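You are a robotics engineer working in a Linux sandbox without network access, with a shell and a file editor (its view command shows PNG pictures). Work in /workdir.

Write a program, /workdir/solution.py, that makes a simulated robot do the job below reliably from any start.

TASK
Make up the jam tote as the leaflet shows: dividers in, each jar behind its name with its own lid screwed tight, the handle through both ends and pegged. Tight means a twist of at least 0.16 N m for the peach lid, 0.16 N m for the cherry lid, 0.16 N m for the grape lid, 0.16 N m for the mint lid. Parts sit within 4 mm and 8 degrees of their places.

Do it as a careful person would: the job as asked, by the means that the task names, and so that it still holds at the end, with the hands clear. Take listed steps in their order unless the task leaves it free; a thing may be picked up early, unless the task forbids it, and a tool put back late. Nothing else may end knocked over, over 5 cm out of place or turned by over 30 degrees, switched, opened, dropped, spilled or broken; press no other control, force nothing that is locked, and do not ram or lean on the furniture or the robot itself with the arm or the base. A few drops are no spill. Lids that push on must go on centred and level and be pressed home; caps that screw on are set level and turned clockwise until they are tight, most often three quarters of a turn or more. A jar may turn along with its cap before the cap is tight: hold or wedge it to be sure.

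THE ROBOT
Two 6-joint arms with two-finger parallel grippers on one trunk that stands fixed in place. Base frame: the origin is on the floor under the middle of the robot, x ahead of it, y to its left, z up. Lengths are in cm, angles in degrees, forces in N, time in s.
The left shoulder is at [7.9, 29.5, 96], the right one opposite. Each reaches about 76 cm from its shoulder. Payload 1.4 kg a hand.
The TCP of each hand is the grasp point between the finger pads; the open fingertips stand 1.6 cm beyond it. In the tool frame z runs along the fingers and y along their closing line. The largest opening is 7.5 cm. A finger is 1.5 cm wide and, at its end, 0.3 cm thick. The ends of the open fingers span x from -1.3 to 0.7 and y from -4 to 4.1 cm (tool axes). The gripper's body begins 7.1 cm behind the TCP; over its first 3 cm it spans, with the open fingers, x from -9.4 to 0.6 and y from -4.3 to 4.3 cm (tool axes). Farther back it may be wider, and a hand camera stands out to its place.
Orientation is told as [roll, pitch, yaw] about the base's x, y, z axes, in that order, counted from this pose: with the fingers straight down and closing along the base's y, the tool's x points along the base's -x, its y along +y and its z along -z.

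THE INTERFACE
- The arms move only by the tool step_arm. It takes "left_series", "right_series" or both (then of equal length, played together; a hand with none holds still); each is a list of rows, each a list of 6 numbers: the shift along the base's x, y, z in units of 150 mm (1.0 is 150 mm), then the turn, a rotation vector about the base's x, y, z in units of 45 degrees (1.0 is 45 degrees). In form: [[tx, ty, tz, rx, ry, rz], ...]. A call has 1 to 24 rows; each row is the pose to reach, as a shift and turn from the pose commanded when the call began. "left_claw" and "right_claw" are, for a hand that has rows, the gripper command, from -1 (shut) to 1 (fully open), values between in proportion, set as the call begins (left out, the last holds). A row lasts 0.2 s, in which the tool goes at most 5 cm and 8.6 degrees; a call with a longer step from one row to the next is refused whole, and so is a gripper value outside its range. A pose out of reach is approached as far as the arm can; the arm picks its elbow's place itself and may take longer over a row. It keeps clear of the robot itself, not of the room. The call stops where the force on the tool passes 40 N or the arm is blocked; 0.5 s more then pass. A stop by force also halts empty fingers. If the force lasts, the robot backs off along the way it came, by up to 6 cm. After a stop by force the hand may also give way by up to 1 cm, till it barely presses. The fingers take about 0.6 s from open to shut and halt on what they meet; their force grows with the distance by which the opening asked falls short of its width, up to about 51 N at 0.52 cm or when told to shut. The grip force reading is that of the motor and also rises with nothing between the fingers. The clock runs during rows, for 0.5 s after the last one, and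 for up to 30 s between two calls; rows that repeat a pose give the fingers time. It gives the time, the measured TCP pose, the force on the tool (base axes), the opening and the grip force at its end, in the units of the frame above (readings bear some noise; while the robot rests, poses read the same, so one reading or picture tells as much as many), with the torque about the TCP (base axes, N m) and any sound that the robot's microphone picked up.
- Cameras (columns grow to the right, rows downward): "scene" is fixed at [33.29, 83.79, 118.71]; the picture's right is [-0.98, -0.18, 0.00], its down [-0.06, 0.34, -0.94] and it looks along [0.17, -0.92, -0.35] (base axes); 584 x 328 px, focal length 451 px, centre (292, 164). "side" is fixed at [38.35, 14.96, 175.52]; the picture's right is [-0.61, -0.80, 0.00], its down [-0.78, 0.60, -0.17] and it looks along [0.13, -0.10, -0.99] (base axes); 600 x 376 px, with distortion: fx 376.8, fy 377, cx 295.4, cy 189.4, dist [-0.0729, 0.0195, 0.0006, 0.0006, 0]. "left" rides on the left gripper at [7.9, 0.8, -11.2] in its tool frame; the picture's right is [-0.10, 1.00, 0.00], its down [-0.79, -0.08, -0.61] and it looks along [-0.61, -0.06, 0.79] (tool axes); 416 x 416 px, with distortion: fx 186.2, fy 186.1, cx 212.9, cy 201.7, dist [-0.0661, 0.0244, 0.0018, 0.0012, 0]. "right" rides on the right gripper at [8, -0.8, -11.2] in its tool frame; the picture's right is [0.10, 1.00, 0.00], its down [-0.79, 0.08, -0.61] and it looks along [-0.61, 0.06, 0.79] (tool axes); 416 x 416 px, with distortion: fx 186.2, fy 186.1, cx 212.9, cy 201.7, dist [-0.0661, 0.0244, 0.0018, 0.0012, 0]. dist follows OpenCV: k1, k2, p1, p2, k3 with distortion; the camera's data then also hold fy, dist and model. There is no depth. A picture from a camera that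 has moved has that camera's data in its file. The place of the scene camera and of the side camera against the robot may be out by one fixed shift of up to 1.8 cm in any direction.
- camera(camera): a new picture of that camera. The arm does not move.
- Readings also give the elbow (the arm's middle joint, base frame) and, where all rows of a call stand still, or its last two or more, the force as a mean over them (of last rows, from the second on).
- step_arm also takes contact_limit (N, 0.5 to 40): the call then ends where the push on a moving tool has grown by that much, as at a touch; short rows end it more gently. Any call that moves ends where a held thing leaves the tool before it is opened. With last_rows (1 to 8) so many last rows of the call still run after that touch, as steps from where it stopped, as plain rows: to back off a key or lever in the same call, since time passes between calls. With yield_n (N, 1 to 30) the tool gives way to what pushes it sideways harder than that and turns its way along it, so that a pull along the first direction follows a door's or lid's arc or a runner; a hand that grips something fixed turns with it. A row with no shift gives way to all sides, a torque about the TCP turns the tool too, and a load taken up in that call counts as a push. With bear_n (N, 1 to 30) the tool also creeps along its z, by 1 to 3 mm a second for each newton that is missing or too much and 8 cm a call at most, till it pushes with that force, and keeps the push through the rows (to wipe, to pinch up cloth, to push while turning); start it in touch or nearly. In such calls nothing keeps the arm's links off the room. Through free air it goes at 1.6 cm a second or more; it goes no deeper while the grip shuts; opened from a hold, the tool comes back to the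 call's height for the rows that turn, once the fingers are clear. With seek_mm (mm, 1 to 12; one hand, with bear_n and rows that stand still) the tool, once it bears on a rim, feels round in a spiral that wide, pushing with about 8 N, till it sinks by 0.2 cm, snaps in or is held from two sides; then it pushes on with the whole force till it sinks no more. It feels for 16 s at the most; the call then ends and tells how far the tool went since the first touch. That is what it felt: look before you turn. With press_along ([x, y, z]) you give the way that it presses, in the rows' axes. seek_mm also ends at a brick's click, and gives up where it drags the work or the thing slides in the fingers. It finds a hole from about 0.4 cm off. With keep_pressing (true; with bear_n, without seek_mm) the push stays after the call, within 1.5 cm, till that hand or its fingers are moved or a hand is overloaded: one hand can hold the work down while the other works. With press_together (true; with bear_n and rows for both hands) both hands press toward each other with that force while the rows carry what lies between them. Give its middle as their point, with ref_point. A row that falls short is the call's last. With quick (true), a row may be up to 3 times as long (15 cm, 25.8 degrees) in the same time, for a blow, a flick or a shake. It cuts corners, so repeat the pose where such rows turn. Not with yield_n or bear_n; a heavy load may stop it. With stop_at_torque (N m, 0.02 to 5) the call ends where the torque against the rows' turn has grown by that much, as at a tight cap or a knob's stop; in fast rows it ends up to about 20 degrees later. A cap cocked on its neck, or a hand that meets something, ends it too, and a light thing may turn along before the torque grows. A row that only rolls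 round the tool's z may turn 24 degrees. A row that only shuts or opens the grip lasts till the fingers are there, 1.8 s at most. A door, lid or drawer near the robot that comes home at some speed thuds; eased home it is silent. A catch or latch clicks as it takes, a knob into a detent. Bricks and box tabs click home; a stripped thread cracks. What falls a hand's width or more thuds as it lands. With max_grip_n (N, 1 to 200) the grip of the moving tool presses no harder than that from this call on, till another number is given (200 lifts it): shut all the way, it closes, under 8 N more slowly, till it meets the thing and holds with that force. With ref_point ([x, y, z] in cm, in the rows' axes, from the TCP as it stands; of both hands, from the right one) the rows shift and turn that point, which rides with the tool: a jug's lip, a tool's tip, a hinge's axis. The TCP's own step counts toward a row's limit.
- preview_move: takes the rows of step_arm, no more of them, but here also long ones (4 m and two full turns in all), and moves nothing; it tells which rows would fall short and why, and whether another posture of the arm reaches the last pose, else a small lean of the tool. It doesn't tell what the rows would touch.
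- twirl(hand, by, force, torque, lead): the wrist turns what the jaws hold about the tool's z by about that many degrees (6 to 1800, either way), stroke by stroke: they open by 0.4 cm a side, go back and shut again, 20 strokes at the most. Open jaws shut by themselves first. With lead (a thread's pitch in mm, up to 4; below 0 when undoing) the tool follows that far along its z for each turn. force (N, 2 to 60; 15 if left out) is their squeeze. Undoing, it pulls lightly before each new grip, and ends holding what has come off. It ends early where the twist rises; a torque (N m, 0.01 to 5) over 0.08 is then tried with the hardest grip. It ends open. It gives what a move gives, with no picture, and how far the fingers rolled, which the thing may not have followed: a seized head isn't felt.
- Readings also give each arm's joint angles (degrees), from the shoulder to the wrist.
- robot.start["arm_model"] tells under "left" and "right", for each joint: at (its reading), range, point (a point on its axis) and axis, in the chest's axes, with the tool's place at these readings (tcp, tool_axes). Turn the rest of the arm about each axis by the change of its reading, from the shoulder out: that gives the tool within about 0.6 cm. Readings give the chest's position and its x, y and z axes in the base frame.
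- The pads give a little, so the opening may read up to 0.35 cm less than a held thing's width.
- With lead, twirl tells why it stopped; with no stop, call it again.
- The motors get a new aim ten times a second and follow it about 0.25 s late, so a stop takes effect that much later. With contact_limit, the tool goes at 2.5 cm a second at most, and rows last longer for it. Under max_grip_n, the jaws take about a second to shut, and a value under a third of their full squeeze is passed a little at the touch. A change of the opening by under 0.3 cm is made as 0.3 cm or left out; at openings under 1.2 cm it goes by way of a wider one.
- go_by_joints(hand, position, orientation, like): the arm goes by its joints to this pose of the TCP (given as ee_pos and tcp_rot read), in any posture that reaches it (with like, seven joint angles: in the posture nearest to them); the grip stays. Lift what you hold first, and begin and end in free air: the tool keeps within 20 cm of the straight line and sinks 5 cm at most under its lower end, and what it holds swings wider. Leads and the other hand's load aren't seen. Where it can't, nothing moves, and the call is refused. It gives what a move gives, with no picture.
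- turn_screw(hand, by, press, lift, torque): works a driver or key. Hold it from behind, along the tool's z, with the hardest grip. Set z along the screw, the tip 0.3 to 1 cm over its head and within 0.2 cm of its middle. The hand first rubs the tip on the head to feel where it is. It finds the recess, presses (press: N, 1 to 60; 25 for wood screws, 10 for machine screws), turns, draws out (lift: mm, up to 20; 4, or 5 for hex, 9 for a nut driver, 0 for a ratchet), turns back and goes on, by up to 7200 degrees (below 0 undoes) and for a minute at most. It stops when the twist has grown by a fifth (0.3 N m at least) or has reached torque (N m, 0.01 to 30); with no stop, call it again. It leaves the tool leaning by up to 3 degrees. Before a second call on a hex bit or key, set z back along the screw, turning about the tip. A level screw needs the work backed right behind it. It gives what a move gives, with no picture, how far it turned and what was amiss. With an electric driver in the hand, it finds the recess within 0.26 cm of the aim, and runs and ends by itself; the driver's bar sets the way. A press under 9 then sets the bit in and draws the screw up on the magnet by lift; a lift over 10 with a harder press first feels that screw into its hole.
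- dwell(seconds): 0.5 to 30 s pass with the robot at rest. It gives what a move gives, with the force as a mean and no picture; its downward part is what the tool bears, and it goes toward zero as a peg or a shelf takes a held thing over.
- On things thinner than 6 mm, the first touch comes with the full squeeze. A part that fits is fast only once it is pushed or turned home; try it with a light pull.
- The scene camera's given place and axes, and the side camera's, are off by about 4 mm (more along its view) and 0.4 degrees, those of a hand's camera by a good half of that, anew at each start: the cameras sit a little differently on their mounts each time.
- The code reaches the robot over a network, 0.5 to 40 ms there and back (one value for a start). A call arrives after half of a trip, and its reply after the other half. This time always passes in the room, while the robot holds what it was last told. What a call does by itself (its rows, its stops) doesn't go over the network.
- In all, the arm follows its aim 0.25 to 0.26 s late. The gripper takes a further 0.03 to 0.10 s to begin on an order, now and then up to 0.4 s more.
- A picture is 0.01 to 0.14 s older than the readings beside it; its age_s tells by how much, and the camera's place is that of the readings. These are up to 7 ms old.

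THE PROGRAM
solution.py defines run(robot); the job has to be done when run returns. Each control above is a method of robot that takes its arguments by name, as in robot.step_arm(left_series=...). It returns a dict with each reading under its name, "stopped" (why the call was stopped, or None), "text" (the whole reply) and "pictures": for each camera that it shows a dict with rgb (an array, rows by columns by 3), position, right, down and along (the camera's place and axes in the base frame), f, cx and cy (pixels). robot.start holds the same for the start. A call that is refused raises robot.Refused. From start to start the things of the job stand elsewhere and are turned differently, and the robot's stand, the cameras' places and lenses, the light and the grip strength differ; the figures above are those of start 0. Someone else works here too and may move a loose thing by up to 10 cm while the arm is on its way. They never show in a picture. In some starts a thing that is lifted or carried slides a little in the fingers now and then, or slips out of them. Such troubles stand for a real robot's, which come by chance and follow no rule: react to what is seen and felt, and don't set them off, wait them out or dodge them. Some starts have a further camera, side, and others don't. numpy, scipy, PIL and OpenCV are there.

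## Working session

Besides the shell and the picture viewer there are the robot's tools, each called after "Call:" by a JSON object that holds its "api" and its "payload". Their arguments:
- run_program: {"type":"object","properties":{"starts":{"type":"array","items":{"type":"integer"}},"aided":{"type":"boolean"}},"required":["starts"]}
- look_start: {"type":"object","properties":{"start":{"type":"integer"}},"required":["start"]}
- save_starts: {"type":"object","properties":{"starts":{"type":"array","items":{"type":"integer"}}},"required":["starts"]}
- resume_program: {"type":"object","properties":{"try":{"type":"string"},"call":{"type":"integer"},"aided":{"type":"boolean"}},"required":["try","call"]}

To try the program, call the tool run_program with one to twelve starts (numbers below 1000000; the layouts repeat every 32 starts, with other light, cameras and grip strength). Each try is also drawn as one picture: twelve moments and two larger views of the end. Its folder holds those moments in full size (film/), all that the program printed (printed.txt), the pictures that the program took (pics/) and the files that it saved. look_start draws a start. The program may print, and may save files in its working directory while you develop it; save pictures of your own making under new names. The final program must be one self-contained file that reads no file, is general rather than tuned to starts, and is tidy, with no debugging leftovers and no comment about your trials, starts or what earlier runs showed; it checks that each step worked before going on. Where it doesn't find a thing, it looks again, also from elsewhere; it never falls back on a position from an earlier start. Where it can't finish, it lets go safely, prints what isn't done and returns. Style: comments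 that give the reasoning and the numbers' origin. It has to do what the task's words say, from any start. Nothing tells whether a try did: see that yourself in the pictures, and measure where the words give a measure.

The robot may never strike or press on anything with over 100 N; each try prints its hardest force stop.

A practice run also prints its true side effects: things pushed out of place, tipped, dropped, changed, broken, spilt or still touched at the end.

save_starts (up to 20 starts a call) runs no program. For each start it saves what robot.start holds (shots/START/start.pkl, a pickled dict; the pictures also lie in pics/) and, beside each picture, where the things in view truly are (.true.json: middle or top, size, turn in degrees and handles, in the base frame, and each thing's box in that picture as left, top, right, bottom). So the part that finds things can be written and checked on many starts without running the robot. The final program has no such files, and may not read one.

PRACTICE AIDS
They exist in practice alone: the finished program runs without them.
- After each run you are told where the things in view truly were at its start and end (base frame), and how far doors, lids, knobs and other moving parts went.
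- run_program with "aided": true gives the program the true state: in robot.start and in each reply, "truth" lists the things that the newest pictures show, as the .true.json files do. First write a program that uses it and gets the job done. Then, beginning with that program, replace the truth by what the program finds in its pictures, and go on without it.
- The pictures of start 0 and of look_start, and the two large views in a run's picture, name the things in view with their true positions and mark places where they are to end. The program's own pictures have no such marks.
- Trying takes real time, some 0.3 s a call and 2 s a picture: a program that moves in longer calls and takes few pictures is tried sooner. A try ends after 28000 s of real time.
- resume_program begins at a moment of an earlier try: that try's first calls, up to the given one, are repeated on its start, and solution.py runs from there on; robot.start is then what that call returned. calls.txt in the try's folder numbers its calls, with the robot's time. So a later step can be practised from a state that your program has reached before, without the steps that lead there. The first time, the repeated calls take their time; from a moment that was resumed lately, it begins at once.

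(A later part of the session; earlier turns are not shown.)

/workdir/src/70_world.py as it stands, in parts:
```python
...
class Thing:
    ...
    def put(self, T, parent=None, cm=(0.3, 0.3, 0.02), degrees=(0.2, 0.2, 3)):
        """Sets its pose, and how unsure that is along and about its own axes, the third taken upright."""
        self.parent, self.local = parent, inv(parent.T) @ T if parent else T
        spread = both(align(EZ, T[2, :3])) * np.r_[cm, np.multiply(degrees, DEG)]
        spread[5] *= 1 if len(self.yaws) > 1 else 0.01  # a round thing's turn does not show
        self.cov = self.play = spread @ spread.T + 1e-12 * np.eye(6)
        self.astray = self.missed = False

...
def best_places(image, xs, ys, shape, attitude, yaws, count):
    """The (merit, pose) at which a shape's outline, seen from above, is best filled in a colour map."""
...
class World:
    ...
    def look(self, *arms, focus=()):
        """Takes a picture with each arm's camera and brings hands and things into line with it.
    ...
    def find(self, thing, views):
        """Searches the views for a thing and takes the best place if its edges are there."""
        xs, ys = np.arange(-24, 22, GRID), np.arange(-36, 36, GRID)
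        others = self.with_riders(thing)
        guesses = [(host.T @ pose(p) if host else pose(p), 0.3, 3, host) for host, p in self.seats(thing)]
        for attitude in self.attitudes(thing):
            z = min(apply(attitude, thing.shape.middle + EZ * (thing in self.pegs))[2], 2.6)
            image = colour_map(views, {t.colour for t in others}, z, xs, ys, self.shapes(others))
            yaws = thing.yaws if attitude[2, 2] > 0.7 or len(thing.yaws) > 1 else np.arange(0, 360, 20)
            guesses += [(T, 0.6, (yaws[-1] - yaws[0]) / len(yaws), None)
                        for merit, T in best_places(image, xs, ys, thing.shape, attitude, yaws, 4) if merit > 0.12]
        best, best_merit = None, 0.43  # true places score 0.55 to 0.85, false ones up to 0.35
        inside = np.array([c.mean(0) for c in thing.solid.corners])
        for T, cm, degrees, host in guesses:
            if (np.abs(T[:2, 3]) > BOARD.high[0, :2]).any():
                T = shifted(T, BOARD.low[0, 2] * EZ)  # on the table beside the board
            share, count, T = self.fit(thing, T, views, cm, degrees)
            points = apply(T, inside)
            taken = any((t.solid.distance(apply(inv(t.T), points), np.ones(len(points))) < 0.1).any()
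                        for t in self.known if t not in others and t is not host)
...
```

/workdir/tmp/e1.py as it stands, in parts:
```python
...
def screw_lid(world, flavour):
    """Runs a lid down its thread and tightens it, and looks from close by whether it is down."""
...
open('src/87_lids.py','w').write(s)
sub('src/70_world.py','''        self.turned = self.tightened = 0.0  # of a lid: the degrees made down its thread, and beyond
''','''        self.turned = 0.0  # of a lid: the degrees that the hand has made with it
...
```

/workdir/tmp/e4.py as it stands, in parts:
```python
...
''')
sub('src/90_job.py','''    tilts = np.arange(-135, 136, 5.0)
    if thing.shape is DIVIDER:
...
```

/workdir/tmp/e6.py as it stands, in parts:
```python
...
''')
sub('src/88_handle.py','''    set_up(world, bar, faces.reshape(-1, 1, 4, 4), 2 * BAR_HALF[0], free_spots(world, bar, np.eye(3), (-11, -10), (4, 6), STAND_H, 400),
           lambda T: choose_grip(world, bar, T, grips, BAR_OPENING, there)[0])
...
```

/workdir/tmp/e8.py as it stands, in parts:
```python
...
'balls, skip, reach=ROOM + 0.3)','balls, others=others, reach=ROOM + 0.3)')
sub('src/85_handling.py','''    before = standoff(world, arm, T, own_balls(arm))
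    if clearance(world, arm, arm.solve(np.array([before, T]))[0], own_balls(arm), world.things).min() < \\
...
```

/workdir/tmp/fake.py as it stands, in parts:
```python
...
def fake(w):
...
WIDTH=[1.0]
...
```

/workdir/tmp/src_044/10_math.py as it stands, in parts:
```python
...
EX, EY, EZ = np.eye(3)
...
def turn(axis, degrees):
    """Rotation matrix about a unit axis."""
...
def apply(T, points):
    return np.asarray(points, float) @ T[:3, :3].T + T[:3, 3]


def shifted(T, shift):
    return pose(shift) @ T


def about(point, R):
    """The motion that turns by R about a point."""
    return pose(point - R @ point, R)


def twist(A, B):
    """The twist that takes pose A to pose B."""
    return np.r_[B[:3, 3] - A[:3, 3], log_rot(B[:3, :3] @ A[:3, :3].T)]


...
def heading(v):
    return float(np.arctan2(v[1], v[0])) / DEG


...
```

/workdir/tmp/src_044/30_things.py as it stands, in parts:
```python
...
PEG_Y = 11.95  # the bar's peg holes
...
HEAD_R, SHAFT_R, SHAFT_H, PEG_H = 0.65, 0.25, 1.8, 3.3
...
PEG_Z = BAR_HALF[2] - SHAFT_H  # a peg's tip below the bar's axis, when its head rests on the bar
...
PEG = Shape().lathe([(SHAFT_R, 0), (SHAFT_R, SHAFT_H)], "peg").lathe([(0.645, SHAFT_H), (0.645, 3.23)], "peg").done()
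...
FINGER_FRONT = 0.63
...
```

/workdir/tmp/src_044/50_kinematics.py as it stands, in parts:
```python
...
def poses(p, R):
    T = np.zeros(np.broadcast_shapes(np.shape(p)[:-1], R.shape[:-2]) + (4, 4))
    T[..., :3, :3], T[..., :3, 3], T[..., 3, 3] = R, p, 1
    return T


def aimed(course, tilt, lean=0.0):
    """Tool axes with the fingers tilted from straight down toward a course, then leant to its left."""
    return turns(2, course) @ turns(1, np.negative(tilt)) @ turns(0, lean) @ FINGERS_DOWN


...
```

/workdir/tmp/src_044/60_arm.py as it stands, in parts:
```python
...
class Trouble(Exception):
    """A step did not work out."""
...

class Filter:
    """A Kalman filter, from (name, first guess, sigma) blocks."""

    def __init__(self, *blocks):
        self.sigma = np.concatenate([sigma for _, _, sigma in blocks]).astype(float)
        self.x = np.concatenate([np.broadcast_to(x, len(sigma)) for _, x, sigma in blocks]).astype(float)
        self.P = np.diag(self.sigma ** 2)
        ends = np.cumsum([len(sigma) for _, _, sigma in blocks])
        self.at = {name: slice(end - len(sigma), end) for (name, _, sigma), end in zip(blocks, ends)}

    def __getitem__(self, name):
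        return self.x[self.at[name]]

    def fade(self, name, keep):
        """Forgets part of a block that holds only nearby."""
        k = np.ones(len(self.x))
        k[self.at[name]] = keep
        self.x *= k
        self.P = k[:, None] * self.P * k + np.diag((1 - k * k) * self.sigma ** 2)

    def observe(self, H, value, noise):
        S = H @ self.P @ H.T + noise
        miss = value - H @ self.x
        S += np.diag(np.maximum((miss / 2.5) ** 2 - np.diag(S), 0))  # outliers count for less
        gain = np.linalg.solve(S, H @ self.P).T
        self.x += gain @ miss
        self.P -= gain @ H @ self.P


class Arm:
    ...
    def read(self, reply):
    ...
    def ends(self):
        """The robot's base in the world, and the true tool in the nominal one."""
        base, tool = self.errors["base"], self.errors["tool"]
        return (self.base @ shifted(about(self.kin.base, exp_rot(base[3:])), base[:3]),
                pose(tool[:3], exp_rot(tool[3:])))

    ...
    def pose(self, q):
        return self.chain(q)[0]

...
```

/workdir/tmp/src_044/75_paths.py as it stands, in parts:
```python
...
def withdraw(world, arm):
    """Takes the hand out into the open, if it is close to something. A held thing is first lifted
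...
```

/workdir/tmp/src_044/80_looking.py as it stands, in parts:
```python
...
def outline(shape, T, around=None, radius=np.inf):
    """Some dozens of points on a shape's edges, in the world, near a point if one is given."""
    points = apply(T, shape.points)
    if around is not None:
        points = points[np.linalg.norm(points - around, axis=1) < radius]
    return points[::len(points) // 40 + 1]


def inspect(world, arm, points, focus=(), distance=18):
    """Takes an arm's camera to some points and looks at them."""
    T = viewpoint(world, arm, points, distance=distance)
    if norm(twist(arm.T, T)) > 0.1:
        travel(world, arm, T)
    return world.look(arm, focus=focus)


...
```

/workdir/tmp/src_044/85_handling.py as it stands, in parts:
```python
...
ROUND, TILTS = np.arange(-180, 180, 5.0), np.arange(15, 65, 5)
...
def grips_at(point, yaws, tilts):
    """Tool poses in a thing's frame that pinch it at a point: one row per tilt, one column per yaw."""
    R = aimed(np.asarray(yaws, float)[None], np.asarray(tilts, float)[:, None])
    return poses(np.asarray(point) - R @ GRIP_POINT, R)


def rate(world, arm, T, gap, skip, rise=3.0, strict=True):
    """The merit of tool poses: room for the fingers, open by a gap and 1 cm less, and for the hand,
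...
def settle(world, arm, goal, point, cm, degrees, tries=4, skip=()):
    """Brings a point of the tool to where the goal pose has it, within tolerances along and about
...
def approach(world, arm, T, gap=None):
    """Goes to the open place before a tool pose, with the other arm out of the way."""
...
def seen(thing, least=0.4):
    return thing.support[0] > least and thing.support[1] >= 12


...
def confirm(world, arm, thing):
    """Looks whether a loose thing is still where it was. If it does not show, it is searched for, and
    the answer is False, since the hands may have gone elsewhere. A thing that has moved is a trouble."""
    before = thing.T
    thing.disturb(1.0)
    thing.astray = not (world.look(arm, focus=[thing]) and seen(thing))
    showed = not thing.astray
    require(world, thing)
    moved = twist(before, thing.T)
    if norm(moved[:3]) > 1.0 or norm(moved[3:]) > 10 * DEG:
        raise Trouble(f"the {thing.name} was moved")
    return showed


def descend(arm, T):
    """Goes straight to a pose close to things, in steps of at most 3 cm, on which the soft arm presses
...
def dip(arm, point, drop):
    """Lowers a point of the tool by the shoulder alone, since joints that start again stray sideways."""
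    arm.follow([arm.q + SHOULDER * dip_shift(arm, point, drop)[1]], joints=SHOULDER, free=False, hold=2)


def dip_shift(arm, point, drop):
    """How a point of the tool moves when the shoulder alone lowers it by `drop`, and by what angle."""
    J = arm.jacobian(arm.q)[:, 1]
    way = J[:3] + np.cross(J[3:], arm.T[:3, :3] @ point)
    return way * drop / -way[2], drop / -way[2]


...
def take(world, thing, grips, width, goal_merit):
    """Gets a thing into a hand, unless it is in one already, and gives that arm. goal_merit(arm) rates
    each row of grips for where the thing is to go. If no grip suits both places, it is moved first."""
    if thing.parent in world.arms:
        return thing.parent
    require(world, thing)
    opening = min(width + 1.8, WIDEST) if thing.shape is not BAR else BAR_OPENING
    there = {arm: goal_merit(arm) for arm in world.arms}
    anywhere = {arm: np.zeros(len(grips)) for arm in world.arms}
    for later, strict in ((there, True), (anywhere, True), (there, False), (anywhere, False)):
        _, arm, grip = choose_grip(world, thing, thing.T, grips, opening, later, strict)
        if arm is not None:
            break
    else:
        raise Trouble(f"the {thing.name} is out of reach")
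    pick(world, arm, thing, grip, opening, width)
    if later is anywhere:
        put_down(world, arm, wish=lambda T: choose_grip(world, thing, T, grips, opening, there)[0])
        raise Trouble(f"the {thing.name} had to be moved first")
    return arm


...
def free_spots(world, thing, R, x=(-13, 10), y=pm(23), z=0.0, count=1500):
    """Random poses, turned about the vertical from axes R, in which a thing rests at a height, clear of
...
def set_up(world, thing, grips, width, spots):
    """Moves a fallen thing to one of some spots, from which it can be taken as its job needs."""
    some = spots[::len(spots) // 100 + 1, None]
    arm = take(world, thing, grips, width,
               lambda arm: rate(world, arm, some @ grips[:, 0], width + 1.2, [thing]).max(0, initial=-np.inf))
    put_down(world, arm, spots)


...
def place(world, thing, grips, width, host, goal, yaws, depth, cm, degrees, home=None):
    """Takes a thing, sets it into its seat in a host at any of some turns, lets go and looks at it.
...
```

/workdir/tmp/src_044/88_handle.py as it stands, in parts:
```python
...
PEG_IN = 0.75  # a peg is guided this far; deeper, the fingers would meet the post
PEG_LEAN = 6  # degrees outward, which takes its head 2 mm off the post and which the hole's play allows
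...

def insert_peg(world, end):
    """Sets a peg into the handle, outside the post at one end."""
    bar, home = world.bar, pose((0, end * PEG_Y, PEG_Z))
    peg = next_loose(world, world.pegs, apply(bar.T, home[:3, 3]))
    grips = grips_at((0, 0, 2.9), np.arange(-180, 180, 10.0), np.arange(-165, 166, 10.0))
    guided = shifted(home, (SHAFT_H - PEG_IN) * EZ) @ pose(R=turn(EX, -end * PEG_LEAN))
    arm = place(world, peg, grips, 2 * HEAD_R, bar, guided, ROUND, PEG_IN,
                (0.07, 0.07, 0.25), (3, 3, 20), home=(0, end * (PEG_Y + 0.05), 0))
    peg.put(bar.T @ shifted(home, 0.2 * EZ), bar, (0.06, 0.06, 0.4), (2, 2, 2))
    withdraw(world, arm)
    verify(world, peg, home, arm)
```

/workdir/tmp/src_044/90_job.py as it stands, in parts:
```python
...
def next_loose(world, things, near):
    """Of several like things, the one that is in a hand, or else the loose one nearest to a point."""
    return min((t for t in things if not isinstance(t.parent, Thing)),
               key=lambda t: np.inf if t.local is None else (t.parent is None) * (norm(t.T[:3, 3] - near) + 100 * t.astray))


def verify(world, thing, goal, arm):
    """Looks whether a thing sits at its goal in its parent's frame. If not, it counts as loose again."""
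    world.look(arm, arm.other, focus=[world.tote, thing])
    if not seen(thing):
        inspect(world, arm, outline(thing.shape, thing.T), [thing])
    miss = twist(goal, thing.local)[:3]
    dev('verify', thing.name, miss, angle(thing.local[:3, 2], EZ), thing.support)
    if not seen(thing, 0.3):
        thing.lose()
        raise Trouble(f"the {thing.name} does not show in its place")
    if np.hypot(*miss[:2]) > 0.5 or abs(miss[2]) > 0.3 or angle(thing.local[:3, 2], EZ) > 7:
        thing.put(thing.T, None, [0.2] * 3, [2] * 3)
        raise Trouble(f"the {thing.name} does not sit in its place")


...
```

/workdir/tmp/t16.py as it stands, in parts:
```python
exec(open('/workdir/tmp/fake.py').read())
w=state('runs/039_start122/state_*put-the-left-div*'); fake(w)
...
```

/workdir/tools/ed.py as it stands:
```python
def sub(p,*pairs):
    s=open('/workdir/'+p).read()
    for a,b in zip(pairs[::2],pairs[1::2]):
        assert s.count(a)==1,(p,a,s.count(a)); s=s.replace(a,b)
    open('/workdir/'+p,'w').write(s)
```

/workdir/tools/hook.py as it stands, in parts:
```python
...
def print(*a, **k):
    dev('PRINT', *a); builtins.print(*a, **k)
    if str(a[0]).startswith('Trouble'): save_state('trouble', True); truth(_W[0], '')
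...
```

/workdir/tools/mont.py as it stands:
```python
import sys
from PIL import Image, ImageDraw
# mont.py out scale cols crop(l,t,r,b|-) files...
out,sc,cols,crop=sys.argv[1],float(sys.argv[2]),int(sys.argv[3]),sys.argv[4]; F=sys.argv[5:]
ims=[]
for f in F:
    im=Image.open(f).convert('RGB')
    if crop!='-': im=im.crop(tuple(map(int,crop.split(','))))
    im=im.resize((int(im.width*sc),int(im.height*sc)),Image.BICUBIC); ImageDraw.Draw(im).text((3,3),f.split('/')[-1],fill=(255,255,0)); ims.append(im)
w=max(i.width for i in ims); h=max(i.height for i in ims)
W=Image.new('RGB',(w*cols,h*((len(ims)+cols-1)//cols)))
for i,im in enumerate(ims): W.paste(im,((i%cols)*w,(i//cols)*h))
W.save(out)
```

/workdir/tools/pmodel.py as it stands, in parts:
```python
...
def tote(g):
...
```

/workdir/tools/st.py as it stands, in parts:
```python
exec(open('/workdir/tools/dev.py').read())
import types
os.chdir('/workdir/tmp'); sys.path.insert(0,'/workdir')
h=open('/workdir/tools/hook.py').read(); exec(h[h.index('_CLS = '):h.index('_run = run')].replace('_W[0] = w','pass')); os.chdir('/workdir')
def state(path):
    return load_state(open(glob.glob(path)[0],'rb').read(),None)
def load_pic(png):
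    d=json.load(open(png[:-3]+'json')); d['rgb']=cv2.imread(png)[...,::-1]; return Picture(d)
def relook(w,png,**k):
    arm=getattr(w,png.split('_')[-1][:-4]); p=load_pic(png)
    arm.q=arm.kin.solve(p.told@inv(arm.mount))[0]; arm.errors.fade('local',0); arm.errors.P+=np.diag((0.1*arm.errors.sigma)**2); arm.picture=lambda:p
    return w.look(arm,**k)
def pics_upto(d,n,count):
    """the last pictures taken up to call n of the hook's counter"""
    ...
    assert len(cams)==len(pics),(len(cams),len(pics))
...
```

```bash
cd /workdir; cat > tmp/e2.py <<'EOF'
import sys; sys.path.insert(0,'tools')
from ed import sub
sub('src/70_world.py',
'''            guesses += [(T, 0.6, (yaws[-1] - yaws[0]) / len(yaws), None)
                        for merit, T in best_places(image, xs, ys, thing.shape, attitude, yaws, 4) if merit > 0.12]
''','''            places = [T for merit, T in best_places(image, xs, ys, thing.shape, attitude, yaws, 4) if merit > 0.12]
            if thing in self.pegs and attitude[2, 2] < 0.7:  # the map shows its head, but hardly its thin shaft
                places = [about(apply(T, (0, 0, 2.5)), turn(EZ, yaw)) @ T for T in places for yaw in (0, 180, 90, 270)]
            guesses += [(T, 0.6, (yaws[-1] - yaws[0]) / len(yaws), None) for T in places]
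''')
sub('src/85_handling.py',
'''    thing.astray = not (world.look(arm, focus=[thing]) and seen(thing))
    showed = not thing.astray
''','''    least = 0.6 if thing.shape is PEG else 0.4  # a peg's head alone gives 0.5, whichever way it points
    thing.astray = not (world.look(arm, focus=[thing]) and seen(thing, least))
    showed = not thing.astray
''',
'''class_placeholder''' if 0 else '''        raise Trouble(f"the {thing.name} is out of reach")
''','''        raise OutOfReach(f"the {thing.name} is out of reach")
''')
sub('src/60_arm.py','''class Filter:''','''class OutOfReach(Trouble):
    """No hand gets at a thing with the grips that were tried."""


class Filter:''')
sub('src/90_job.py',
'''def verify(world, thing, goal, arm):
    """Looks whether a thing sits at its goal in its parent's frame. If not, it counts as loose again."""
    world.look(arm, arm.other, focus=[world.tote, thing])
    if not seen(thing):
        inspect(world, arm, outline(thing.shape, thing.T), [thing])
    miss = twist(goal, thing.local)[:3]
''','''def measure(world, thing, goal, arm):
    """Looks how far a thing is from its goal in its parent's frame."""
    world.look(arm, arm.other, focus=[world.tote, thing])
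    if not seen(thing):
        inspect(world, arm, outline(thing.shape, thing.T), [thing])
    return twist(goal, thing.local)[:3]


def verify(world, thing, goal, arm):
    """Makes sure that a thing sits at its goal. If not, it counts as loose again."""
    miss = measure(world, thing, goal, arm)
''')
s=open('src/88_handle.py').read()
i=s.index('def insert_peg(')
s=s[:i]+'''def fetch_peg(world, peg):
    """A peg that has rolled up to a wall leaves no room for a finger, so it is moved out by its ends."""
    middle = PEG_H / 2 * EZ
    grips = about(middle, turn(EX, 90)) @ grips_at(middle, (0, 180), np.arange(-180, 180, 5.0))
    set_up(world, peg, grips.reshape(-1, 1, 4, 4), PEG_H, free_spots(world, peg, peg.T[:3, :3], x=(-13, -5)))


def tap(world, arm, peg, home):
    """Pushes a peg that has wedged in its hole the rest of the way, with the shut fingertips."""
    tip, R = np.array([FINGER_FRONT, 0, 1.5]), aimed(ROUND, TILTS[:, None]).reshape(-1, 3, 3)
    tools = poses(apply(world.bar.T @ home, (0, 0, PEG_H + 0.15)) - R @ tip, R)
    arm = max(world.arms, key=lambda a: rate(world, a, tools, 0, [peg], strict=False).max())
    T, height = tools[rate(world, arm, tools, 0, [peg], strict=False).argmax()], twist(home, peg.local)[2] + 0.5
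    approach(world, arm, shifted(T, height * EZ), 0)
    world.look(arm, focus=[world.tote])
    above = shifted(T, apply(peg.T, PEG_H * EZ) + 0.6 * EZ - apply(T, tip) - dip_shift(arm, tip, 0.6)[0] * (1, 1, 0))
    descend(arm, above)
    if settle(world, arm, above, tip, (0.15, 0.15, 0.3), [5] * 3):
        dip(arm, tip, twist(T, arm.T)[2] + 0.3)
    peg.put(world.bar.T @ shifted(home, 0.1 * EZ), world.bar, (0.06, 0.06, 0.4), (2, 2, 2))
    withdraw(world, arm)


def insert_peg(world, end):
    """Sets a peg into the handle, outside the post at one end."""
    bar, home = world.bar, pose((0, end * PEG_Y, PEG_Z))
    peg = next_loose(world, world.pegs, apply(bar.T, home[:3, 3]))
    grips = grips_at((0, 0, 2.9), np.arange(-180, 180, 10.0), np.arange(-165, 166, 10.0))
    guided = shifted(home, (SHAFT_H - PEG_IN) * EZ) @ pose(R=turn(EX, -end * PEG_LEAN))
    try:
        arm = place(world, peg, grips, 2 * HEAD_R, bar, guided, ROUND, PEG_IN,
                    (0.07, 0.07, 0.25), (3, 3, 20), home=(0, end * (PEG_Y + 0.05), 0))
    except OutOfReach:
        return fetch_peg(world, peg)
    peg.put(bar.T @ shifted(home, 0.2 * EZ), bar, (0.06, 0.06, 0.4), (2, 2, 2))
    withdraw(world, arm)
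    for _ in range(3):
        if measure(world, peg, home, arm)[2] < 0.2 or not seen(peg):
            break
        tap(world, peg, home)
    verify(world, peg, home, arm)
'''
s=s.replace('def tap(world, arm, peg, home)','def tap(world, peg, home)')
open('src/88_handle.py','w').write(s)
EOF
python3 tmp/e2.py; grep -n "def aimed" -A8 src/*.py; cat tools/build.py; cat tmp/fake.py; ls runs/044_start139/state* | tail -9;  ls runs/044_start133/state* | tail -9
```

```text
src/50_kinematics.py:23:def aimed(course, tilt, lean=0.0):
src/50_kinematics.py-24-    """Tool axes with the fingers tilted from straight down toward a course, then leant to its left."""
src/50_kinematics.py-25-    return turns(2, course) @ turns(1, np.negative(tilt)) @ turns(0, lean) @ FINGERS_DOWN
src/50_kinematics.py-26-
src/50_kinematics.py-27-
src/50_kinematics.py-28-class Kinematics:
src/50_kinematics.py-29-    """The arm as its motors see it; lengths and limits come from the robot's own model."""
src/50_kinematics.py-30-
src/50_kinematics.py-31-    def __init__(self, start, side):
# build.py [state.pkl] [extra files...]: concatenates src/*.py (+ dev extras) into solution.py
import sys,glob,base64,zlib,os
text=''.join(open(f).read() for f in sorted(glob.glob('/workdir/src/*.py')))
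for f in sys.argv[1:]:
    if f.endswith('.pkl'):
        n=int(os.path.basename(f).split('_')[1]); print('resume',f.split('/')[-2],'call',n)
        text+='\nSTATE = %r\n'%((n,base64.b64encode(zlib.compress(open(f,'rb').read()))),)
    else: text+='\n\n'+open(f).read()
compile(text,'solution.py','exec'); open('/workdir/solution.py','w').write(text)
# Offline dry run: an ideal robot (goes where told, pictures always fit) to catch coding errors.
exec(open('/workdir/tools/st.py').read())
def dev(*a): print(*a)
def rel(*a): return ''
def save_state(*a): pass
_TW = np.array([1, 1, 1, 57.3, 57.3, 57.3])
CALLS=[0]
def fake(w):
    def send(self, commands, **o):
        CALLS[0]+=1; c=np.array(commands[-1]); self.command=self.kin.pose(c); self.reply={'stopped':None,'text':''}
        if self.side+'_claw' in o:
            g=(o[self.side+'_claw']+1)*WIDEST/2; self.gap=g if g>0 else GAP(self)
        elif getattr(self,'aim',None) is not None: self.q=self.aim
        else: self.q=self.q+c-self.lastc
        self.aim=None; self.lastc=c
        return True
    f0=Arm.follow
    def follow(self,path,*a,**k): self.aim=np.array(path)[-1]; self.adrift=False; return f0(self,path,*a,**k)
    Arm.send=send; Arm.follow=follow
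    def look(self,*arms,focus=()):
        CALLS[0]+=len(arms)
        for t in self.known: t.support=(0.7,100); t.astray=False
        return True
    World.look=look
    w.robot=types.SimpleNamespace(Refused=KeyError)
    for a in w.arms: a.aim=None; a.lastc=a.q
WIDTH=[1.0]
def GAP(arm): return WIDTH[0]
_pick=pick
def pick(world,arm,thing,grip,opening,width): WIDTH[0]=width-0.08; return _pick(world,arm,thing,grip,opening,width)
runs/044_start139/state_0914_put-the-handle-through-both-ends.pkl
runs/044_start139/state_0941_peg-the-handles-left-end.pkl
runs/044_start139/state_0960_trouble.pkl
runs/044_start139/state_0962_trouble.pkl
runs/044_start139/state_0963_trouble.pkl
runs/044_start139/state_0964_trouble.pkl
runs/044_start139/state_0965_trouble.pkl
runs/044_start139/state_0966_trouble.pkl
runs/044_start139/state_0968_end.pkl
runs/044_start133/state_0801_screw-the-cherry-lid-tight.pkl
runs/044_start133/state_0854_put-the-handle-through-both-ends.pkl
runs/044_start133/state_0886_trouble.pkl
runs/044_start133/state_0901_trouble.pkl
runs/044_start133/state_0913_trouble.pkl
runs/044_start133/state_0922_trouble.pkl
runs/044_start133/state_0936_trouble.pkl
runs/044_start133/state_0949_trouble.pkl
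runs/044_start133/state_0951_end.pkl
```

```bash
cd /workdir; cat > tmp/t1.py <<'EOF'
exec(open('/workdir/tmp/fake.py').read())
import time
w=state('runs/044_start139/state_0960*'); fake(w)
t=time.time()
p=[p for p in w.pegs if p.parent is None][0]; print(p.T.round(2), w.tote.T[:3,3])
try:
    insert_peg(w,-1); print(p.T.round(2)); insert_peg(w,-1); print(p.parent)
except Trouble as e: print('TR',e)
print(time.time()-t)
w=state('runs/044_start133/state_0886*'); fake(w)
p=[p for p in w.pegs if p.handled][0]; p.put(p.T,w.bar); home=pose((0,PEG_Y,PEG_Z)); print(twist(home,p.local))
tap(w,p,home); print([a.T[:3,3] for a in w.arms])
w=state('runs/044_start138/state_*set-the-grape*'); fake(w); WIDTH[0]=4.45
screw_lid(w,'grape')
EOF
OMP_NUM_THREADS=1 python3 tmp/t1.py 2>&1 | tail -42 | cut -c1-200
```

```text
[[-1.   -0.   -0.02 -4.17]
 [-0.02  0.    1.   -6.23]
 [-0.    1.   -0.    0.64]
 [ 0.    0.    0.    1.  ]] [-0.29  0.66 -0.02]
TR the peg is out of reach
2.635739326477051
[-0.   -0.01  0.33 -0.01  0.01  0.  ]
[array([-23. ,  36. ,  26.2]), array([-1.17, 11.48, 19.94])]
turner grape right 25 92.5 35.0 
stroke total 57 + 0 z 4.54 [ 0.02 -0.01] 26 (0.7, 100) 
stroke total 115 + 0 z 4.49 [ 0.01 -0.01] 26 (0.7, 100) 
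stroke total 172 + 0 z 4.43 [ 0.01 -0.01] 26 (0.7, 100) 
stroke total 230 + 0 z 4.37 [ 0.01 -0.01] 26 (0.7, 100) 
stroke total 287 + 0 z 4.31 [ 0.01 -0.01] 26 (0.7, 100) 
stroke total 300 + 0 z 4.30 [ 0.01 -0.01] 26 (0.7, 100) 
stroke total 300 + 26 z 4.30 [ 0.01 -0.01] 26.0 (0.7, 100) 
stroke total 300 + 52 z 4.30 [ 0.01 -0.01] 26.0 (0.7, 100) 
stroke total 300 + 78 z 4.30 [ 0.01 -0.01] 26.0 (0.7, 100) 
stroke total 300 + 104 z 4.30 [ 0.01 -0.01] 26.0 (0.7, 100) 
centred [0. 0.] [ 0.01 -0.01] (0.7, 100) 
down 4.299999999996156 [ 0.01 -0.01] (0.7, 100) 
```

```bash
cd /workdir; python3 - <<'EOF'
import json,glob
for s in range(32):
    f=glob.glob('shots/%d/pics/*.true.json'%s) or glob.glob('shots/%d/*.true.json'%s)
    th={}
    for g in f:
        d=json.load(open(g)); d=d if isinstance(d,list) else d.get('things',d)
        for t in d:
            if 'peg' in t['name'] or 'board' in t['name']: th[(t['name'],tuple(t.get('centre') or t.get('middle') or t.get('top')))]=t.get('tilt')
    b=[k[1] for k in th if 'board' in k[0]][0]
    print(s,[(round(k[1][0]-b[0],1),round(k[1][1]-b[1],1),k[1][2],v) for k,v in th.items() if 'peg' in k[0] and abs(k[1][0]-b[0]+10.5)+abs(k[1][2]-76.6)>0.25],end='; ')
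EOF
echo; for s in runs/04[0-4]_start*; do grep -o "handle peg[^;]*tilt 9[0-9]*;" $s/dev.txt | tail -1 | sed "s|^|$s |"; done
```

```text
0 []; 1 []; 2 []; 3 []; 4 [(-10.8, -2.1, 76.6, 1)]; 
runs/040_start4 handle peg [45.2, -4.6, 75.5] yaw 178.0 tilt 90;
runs/041_start8 handle peg [46.8, -4.6, 75.5] yaw 3.0 tilt 90;
runs/043_start5 handle peg [44.6, -4.6, 75.5] yaw 5.0 tilt 90;
runs/044_start132 handle peg [48.1, 9.5, 75.4] yaw -57.0 tilt 90;
runs/044_start139 handle peg [51.8, -8.6, 75.4] yaw 3.0 tilt 90;
runs/044_start146 handle peg [44.9, -11.6, 75.5] yaw -148.0 tilt 90;Traceback (most recent call last):
  File "<stdin>", line 9, in <module>
IndexError: list index out of range
```

```bash
cd /workdir; python3 - <<'EOF'
import json,glob
for s in range(32):
    f=glob.glob('shots/%d/pics/*.true.json'%s) or glob.glob('shots/%d/*.true.json'%s)
    th={}
    for g in f:
        d=json.load(open(g)); d=d if isinstance(d,list) else d.get('things',d)
        for t in d:
            if 'peg' in t['name'] or 'board' in t['name']: th[(t['name'],tuple(t.get('centre') or t.get('middle') or t.get('top')))]=t.get('tilt')
    y0=6 if s in (0,3,13,21,22,26) else 1 if s in (14,18,20,31) else -9 if s in (10,12,15,17,29,30) else -4
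    print(s,sum('peg' in k[0] for k in th),[(round(k[1][0]-56,1),round(k[1][1]-y0,1),k[1][2],v) for k,v in th.items() if 'peg' in k[0] and abs(k[1][0]-45.5)+abs(k[1][2]-76.6)+min(abs(k[1][1]-y0+3.8),abs(k[1][1]-y0+8.2))>0.25],end='; ')
EOF
echo; for s in runs/04[0-4]_start*; do python3 - $s <<'EOF'
import sys,glob,re
exec(open('/workdir/tools/st.py').read())
f=sorted(glob.glob(sys.argv[1]+'/state_00*'))
if f:
    w=state(f[0]); o=[(p.T[:3,3].round(1).tolist(),round(p.T[2,2],1)) if p.local is not None else None for p in w.pegs if p.local is None or abs(p.T[2,3]-0.2)>0.1 or abs(p.T[0,3]+10.5)>0.3 or min(abs(p.T[1,3]+3.8),abs(p.T[1,3]+8.2))>0.3]
    if o: print(sys.argv[1],o)
EOF
done
```

```text
0 2 []; 1 2 []; 2 2 []; 3 2 []; 4 2 [(-10.8, -2.1, 76.6, 1)]; 5 2 [(-11.1, -1.9, 76.6, 9)]; 6 2 []; 7 2 []; 8 2 [(-9.5, -2.0, 76.6, 4)]; 9 2 [(-7.3, -3.1, 75.4, 90), (-8.8, -8.3, 76.6, 9)]; 10 2 []; 11 2 [(-7.0, -9.7, 75.4, 90)]; 12 2 []; 13 2 []; 14 2 [(-9.0, -2.2, 76.6, 4)]; 15 2 []; 16 2 []; 17 2 []; 18 2 [(-8.9, -4.2, 76.6, 5)]; 19 2 []; 20 2 []; 21 2 [(-9.0, -2.6, 76.6, 1)]; 22 2 []; 23 2 []; 24 2 []; 25 2 []; 26 2 []; 27 2 []; 28 2 []; 29 2 []; 30 2 []; 31 2 []; 
runs/040_start18 [([-9.0, -4.1, 0.0], np.float64(1.0))]
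runs/040_start4 [([-10.4, -2.4, 0.0], np.float64(1.0))]
runs/040_start5 [([-10.8, -2.0, 0.0], np.float64(1.0))]
runs/041_start11 [([-8.5, -10.6, 0.6], np.float64(-0.0))]
runs/041_start18 [([-9.0, -4.1, 0.0], np.float64(1.0))]
runs/041_start4 [([-10.4, -2.4, 0.0], np.float64(1.0))]
runs/041_start5 [([-10.8, -2.0, 0.0], np.float64(1.0))]
runs/041_start8 [([-9.6, -2.0, 0.0], np.float64(1.0))]
runs/042_start11 [([-8.4, -10.6, 0.6], np.float64(-0.0))]
runs/042_start18 [([-8.9, -4.1, 0.0], np.float64(1.0))]
runs/042_start4 [([-10.4, -2.4, 0.0], np.float64(1.0))]
runs/042_start5 [([-10.9, -2.1, 0.0], np.float64(1.0))]
runs/042_start8 [([-9.6, -2.1, 0.0], np.float64(1.0))]
runs/043_start11 [([-8.4, -10.5, 0.6], np.float64(-0.0))]
runs/043_start18 [([-9.0, -4.2, 0.0], np.float64(1.0))]
runs/043_start4 [([-10.5, -2.4, 0.0], np.float64(1.0))]
runs/043_start5 [([-10.9, -2.0, 0.0], np.float64(1.0))]
runs/043_start8 [([-9.6, -2.1, 0.0], np.float64(1.0))]
runs/044_start132 [([-10.8, -2.3, 0.0], np.float64(1.0))]
runs/044_start133 [([-10.9, -1.9, 0.0], np.float64(1.0))]
runs/044_start136 [([-9.4, -2.0, 0.0], np.float64(1.0))]
runs/044_start139 [([-8.4, -10.6, 0.6], np.float64(-0.0))]
runs/044_start142 [([-9.0, -2.0, 0.0], np.float64(1.0))]
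runs/044_start146 [([-8.9, -4.2, 0.0], np.float64(1.0))]
```

```bash
cd /workdir; python3 - <<'EOF'
exec(open('/workdir/tools/st.py').read())
for d in ('044_start139','043_start11','042_start11','044_start132','044_start146','044_start136'):
    print(d)
    last=None
    for f in sorted(glob.glob('runs/%s/state_*'%d)):
        w=state(f); o=[(apply(p.T,1.65*EZ).round(1).tolist(),round(float(p.T[2,2]),1),round(heading(p.T[:3,2])) if abs(p.T[2,2])<0.7 else 0,'astray'*int(p.astray)) if p.local is not None else None for p in w.pegs if p.parent is None and (p.local is None or abs(p.T[2,3]-0.2)>0.1 or abs(p.T[0,3]+10.5)>0.3)]
        if o!=last: print('  ',os.path.basename(f)[6:30],o)
        last=o
EOF
grep -o "handle peg[^;]*;" runs/04[1-3]_start11/dev.txt | grep -v "76.6" | uniq | head
```

```text
044_start139
   0040_put-the-left-divide [([-7.0, -9.8, 0.6], -0.0, 31, '')]
   0125_put-the-peach-jar-b [([-6.9, -9.8, 0.6], -0.0, 31, '')]
   0153_put-the-mint-jar-be [([-7.0, -9.7, 0.7], -0.0, 30, '')]
   0230_set-the-peach-lid-o [([-7.0, -9.7, 0.7], -0.0, 31, '')]
   0404_set-the-mint-lid-on [([-7.0, -9.8, 0.6], -0.0, 31, '')]
   0557_screw-the-mint-lid- [([-7.0, -9.7, 0.7], -0.0, 29, '')]
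   0588_set-the-grape-lid-o [([-7.0, -9.7, 0.7], -0.0, 29, 'astray')]
   0960_trouble.pkl [([-4.2, -4.6, 0.6], -0.0, 91, '')]
   0962_trouble.pkl [([-4.2, -4.6, 0.6], -0.0, 90, '')]
   0963_trouble.pkl [([-4.2, -4.5, 0.6], -0.0, 90, '')]
   0964_trouble.pkl [([-4.1, -4.5, 0.6], -0.0, 90, '')]
   0966_trouble.pkl [([-4.2, -4.5, 0.6], -0.0, 90, '')]
043_start11
   0042_put-the-left-divide [([-7.0, -9.7, 0.6], -0.0, 30, '')]
   0087_put-the-right-divid [([-7.0, -9.8, 0.7], -0.0, 31, '')]
   0116_put-the-peach-jar-b [([-7.0, -9.7, 0.7], -0.0, 31, '')]
042_start11
   0038_put-the-left-divide [([-7.0, -9.7, 0.6], -0.0, 32, '')]
   0064_put-the-right-divid [([-7.0, -9.8, 0.6], -0.0, 31, '')]
   0122_put-the-mint-jar-be [([-7.0, -9.7, 0.7], -0.0, 30, '')]
044_start132
   0038_put-the-left-divide [([-10.8, -2.3, 1.7], 1.0, 0, '')]
   0066_put-the-right-divid [([-10.8, -2.0, 1.7], 1.0, 0, '')]
   0153_put-the-grape-jar-b [([-10.8, -2.2, 1.7], 1.0, 0, '')]
   0375_set-the-mint-lid-on [([-10.9, -2.2, 1.7], 1.0, 0, '')]
   0522_screw-the-mint-lid- [([-10.9, -2.1, 1.7], 1.0, 0, '')]
   0554_set-the-grape-lid-o [([-10.9, -2.1, 1.7], 1.0, 0, 'astray')]
   0661_screw-the-grape-lid [([12.1, -9.3, 1.6], 1.0, 0, '')]
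   0689_set-the-cherry-lid- [([12.1, -9.3, 1.6], 1.0, 0, 'astray')]
   0841_screw-the-cherry-li [([12.2, -9.4, 1.6], 1.0, 0, 'astray')]
   0892_put-the-handle-thro [([12.2, -9.3, 1.6], 1.0, 0, 'astray')]
   0953_trouble.pkl [([-7.9, 13.5, 0.6], 0.0, -144, '')]
   0987_peg-the-handles-rig []
044_start146
   0044_put-the-left-divide [([-8.8, -4.2, 1.7], 1.0, 0, '')]
   0420_set-the-mint-lid-on [([-8.8, -4.1, 1.7], 1.0, 0, 'astray')]
   0558_screw-the-mint-lid- [([-7.3, -4.2, 0.6], 0.0, -1, '')]
   0591_set-the-grape-lid-o [([-7.3, -4.2, 0.6], 0.0, 0, '')]
   0686_screw-the-grape-lid [([-7.3, -4.2, 0.7], -0.0, 0, '')]
   0718_set-the-cherry-lid- [([-7.3, -4.2, 0.7], -0.0, 1, '')]
   0864_put-the-handle-thro [([-7.3, -4.2, 0.7], -0.0, 0, '')]
   0884_trouble.pkl [([-11.1, -12.5, 0.7], -0.0, -58, '')]
   0917_peg-the-handles-lef [([-11.2, -12.5, 0.7], -0.0, -58, '')]
   0947_peg-the-handles-rig []
044_start136
   0044_put-the-left-divide [([-9.4, -1.9, 1.7], 1.0, 0, '')]
   0070_put-the-right-divid [([-9.4, -1.8, 1.7], 1.0, 0, '')]
   0097_put-the-peach-jar-b [([-9.5, -1.8, 1.7], 1.0, 0, '')]
   0383_set-the-mint-lid-on [([-9.4, -1.8, 1.7], 1.0, 0, 'astray')]
   0527_screw-the-mint-lid- [([-9.3, -0.4, 0.6], -0.0, 94, '')]
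   0558_set-the-grape-lid-o [([-9.3, -0.5, 0.6], 0.0, 92, '')]
   0645_screw-the-grape-lid [([-9.3, -0.5, 0.7], -0.0, 92, '')]
   0691_set-the-cherry-lid- [([-9.3, -0.5, 0.6], -0.0, 93, '')]
   0805_screw-the-cherry-li [([-9.3, -0.5, 0.6], -0.0, 92, '')]
   0872_put-the-handle-thro [([-9.3, -0.5, 0.6], -0.0, 94, '')]
   0905_peg-the-handles-lef []
```

```bash
cd /workdir; d=runs/044_start139; awk -F'[][]' '$2>=552 && $2<=590' $d/dev.txt | grep -v TRUTH | cut -c1-170; ls $d/look05[5-8]*
```

```text
[552] look True 0.7s l 0.81/1121 [0.1  0.01 0.15] r 0.84/1101 [-0.  0.  0.] | mint jar 0.00/0 [ 0.01 -0.01 -0.    0.    0.   -0.02] | mint lid 0.56/59 [ 0.01 -0.01  0.   
[552] settle calls 0 0.0s (True, array([-0.11, -0.04, -0.06, -0.13,  0.01, -0.3 ]))
[556] look True 0.6s l 0.81/1115 [-0.11 -0.03 -0.08] r 0.83/1090 [-0.    0.    0.01] | mint jar 0.00/0 [ 0.09 -0.02  0.    0.02  0.   -0.  ] | mint lid 0.55/63 [ 0.1  -0.
[556] centred [0.21 0.06] REL -128.0 172.0 [55.9, -11.2, 78.0] 80.3 0 [([55.8, -3.3, 81.1], -90.0)]
[557] STATE screw-the-mint-lid-tight
[560] travel calls 2 0.0s right at [-12.36 -15.21   5.13] course 15 tilt 55 q [ 16. -68. 134. -31.   0.   1.] err [-0.01 -0.1   0.  ]
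[561] look True 0.3s r 0.75/1154 [-0.04  0.01 -0.01] | grape lid 0.71/69 [ 0.01 -0.02  0.    0.02 -0.   -0.  ]
[564] look True 0.2s r 0.79/750 [-0.05 -0.01 -0.01] | grape lid 0.92/28 [-0.   -0.01  0.   -0.01  0.02 -0.  ]
[564] settle calls 0 0.0s (True, array([ 0.13,  0.13, -0.03,  0.23, -0.1 ,  0.27]))
[566] pick calls 9 0.7s right grape lid gap 4.40
[567] travel calls 1 0.0s left at [-22.2  36.   26.2] course -10 tilt 15 q [  4. -94.  87.  81.   4.  16.] err [ 0.02 -0.11 -0.07]
[568] travel calls 1 0.7s right at [-1.01 -1.27 10.09] course -25 tilt 55 q [ 37. -43.  66.  34.  46.  48.] err [0.13 0.25 0.21]
[569] look True 0.5s r 0.75/1556 [-0.03 -0.02  0.05] | tote 0.80/997 [-0.01 -0.01  0.   -0.01 -0.05 -0.06] | grape jar 0.55/47 [-0.03 -0.02  0.   -0.01 -0.05 -0.06] | gra
[571] travel calls 2 0.4s left at [ 4.47  9.19 10.68] course -42 tilt 42 q [-18. -29.  34.  51.  28.  12.] err [ 0.24 -0.14  0.41]
[574] look True 1.0s r 0.72/1500 [-0.    0.01 -0.04] l 0.79/876 [-0.01  0.04  0.08] | tote 0.75/1384 [ 0.01 -0.01  0.   -0.03  0.01 -0.14] | grape jar 0.64/65 [-0.01 -0.0
[580] settle calls 6 0.1s (True, array([ 0.02, -0.04, -0.02, -0.49, -0.03, -0.6 ]))
[581] dipped [0.08 0.11 0.54 0.27 0.18 0.63] 0.6000000000000005
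[583] felt [-0.24 -0.04  0.04  0.22  0.76  0.14] 0.6000000000000005
[583] set_in calls 12 1.1s 
[584] press_home calls 1 0.0s (np.True_, array([-0.16, -0.03,  0.01, -0.18,  0.49,  0.  ]))
[588] look True 0.5s l 0.76/935 [-0.    0.02 -0.02] r 0.77/1294 [ 0.   -0.02 -0.03] | grape jar 0.00/0 [ 0.01 -0.04 -0.    0.04 -0.01 -0.02] | grape lid 0.56/104 [ 0.01 -
[588] STATE set-the-grape-lid-on
[590] travel calls 2 0.1s left at [-22.2  36.   26.2] course -10 tilt 15 q [  4. -94.  86.  81.   3.  16.] err [-0.02 -0.25 -0.12]
runs/044_start139/look0552.jpg
runs/044_start139/look0556.jpg
runs/044_start139/look0561.jpg
runs/044_start139/look0564.jpg
runs/044_start139/look0569.jpg
runs/044_start139/look0574.jpg
runs/044_start139/look0588.jpg
```

```bash
cd /workdir; d=runs/044_start139; e=runs/044_start132; python3 tools/mont.py tmp/m.jpg 0.5 3 - $d/look0561.jpg $d/look0564.jpg $d/look0569.jpg $(ls $e/look05[2-3]*.jpg | tail -4 | head -3); awk -F'[][]' '$2>=520 && $2<=540' $e/dev.txt | grep -v TRUTH | cut -c1-130; awk -F'[][]' '$2>=564 && $2<=568' $d/moves.txt | cut -c1-220
```

```text
[521] look True 0.7s l 0.83/1014 [ 0.02  0.05 -0.01] r 0.82/1082 [-0.   -0.01 -0.  ] | mint jar 0.00/0 [-0.07 -0.13  0.01  0.02 -0
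[521] centred [0.01 0.04] REL 176.0 -127.0 [55.8, -12.0, 78.0] 80.3 0 [([55.9, -4.1, 81.1], -90.0)]
[522] STATE screw-the-mint-lid-tight
[525] travel calls 2 0.0s right at [-21.4 -29.6  26.2] course 10 tilt 15 q [ -8. -91.  84.  82.  -6. -20.] err [ 0.11 -0.    0.01]
[526] travel calls 1 0.1s left at [-12.35 -14.6    5.06] course -25 tilt 60 q [-60. -34.  69.  -2. -30. -19.] err [ 0.01  0.24 -0.
[527] look True 0.2s l 0.84/805 [-0.08 -0.03  0.05] | grape lid 0.81/74 [-0.02 -0.02  0.01  0.04 -0.01 -0.  ]
[530] look True 0.2s l 0.79/372 [-0.04  0.01 -0.04] | grape lid 0.91/35 [-0.01  0.01  0.    0.02  0.01 -0.  ]
[534] settle calls 4 0.0s (True, array([-0.08, -0.02, -0.09,  0.19, -0.12,  0.28]))
[536] pick calls 14 0.8s left grape lid gap 4.45
[537] travel calls 1 0.4s left at [-0.61 -2.13 10.08] course -56 tilt 60 q [-32. -43.  74.  -1.  19.  12.] err [-0.15 -0.21  0.01]
[538] look True 0.4s l 0.81/1126 [0.07 0.   0.1 ] | tote 0.84/515 [-0.01 -0.02  0.    0.02  0.01  0.4 ] | grape jar 0.67/40 [ 0.  
[539] travel calls 1 0.0s right at [  2.37 -11.3   15.43] course 12 tilt 31 q [  9. -39.  38.  64. -20.   4.] err [ 0.01 -0.05 -0.
[566] r q [ 15.9 -62.8 135.3 -37.9   0.4   0.6] asked [-0.   -4.43  0.19  4.22 -0.   -0.  ] first [-0.   -1.24  0.08  1.15 -0.   -0.  ] miss [-0.1   0.06  0.17 -0.48 -0.24 -0.17] j - xyz miss [ 0.01 -0.01  0.03] F [ 0.4 
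[567] l q [  4.1 -94.2  86.6  80.9   3.5  16.2] asked [ 41.51 -48.1   26.3   62.88  -5.8    6.96] first [ 1.85 -2.15  1.18  2.81 -0.26  0.31] miss [ 0.2  -0.26  0.09 -0.08 -0.03  0.17] j - xyz miss [-0.03  0.11  0.07] F 
[568] r q [ 36.8 -43.   65.8  34.   45.7  47.8] asked [ 20.92  20.01 -70.13  71.88  45.39  47.58] first [ 1.16 -2.72 -0.57  3.33  0.95  0.67] miss [-0.15 -0.14  0.52  0.08 -0.21 -0.37] j - xyz miss [-0.17 -0.26 -0.2 ] F 
```

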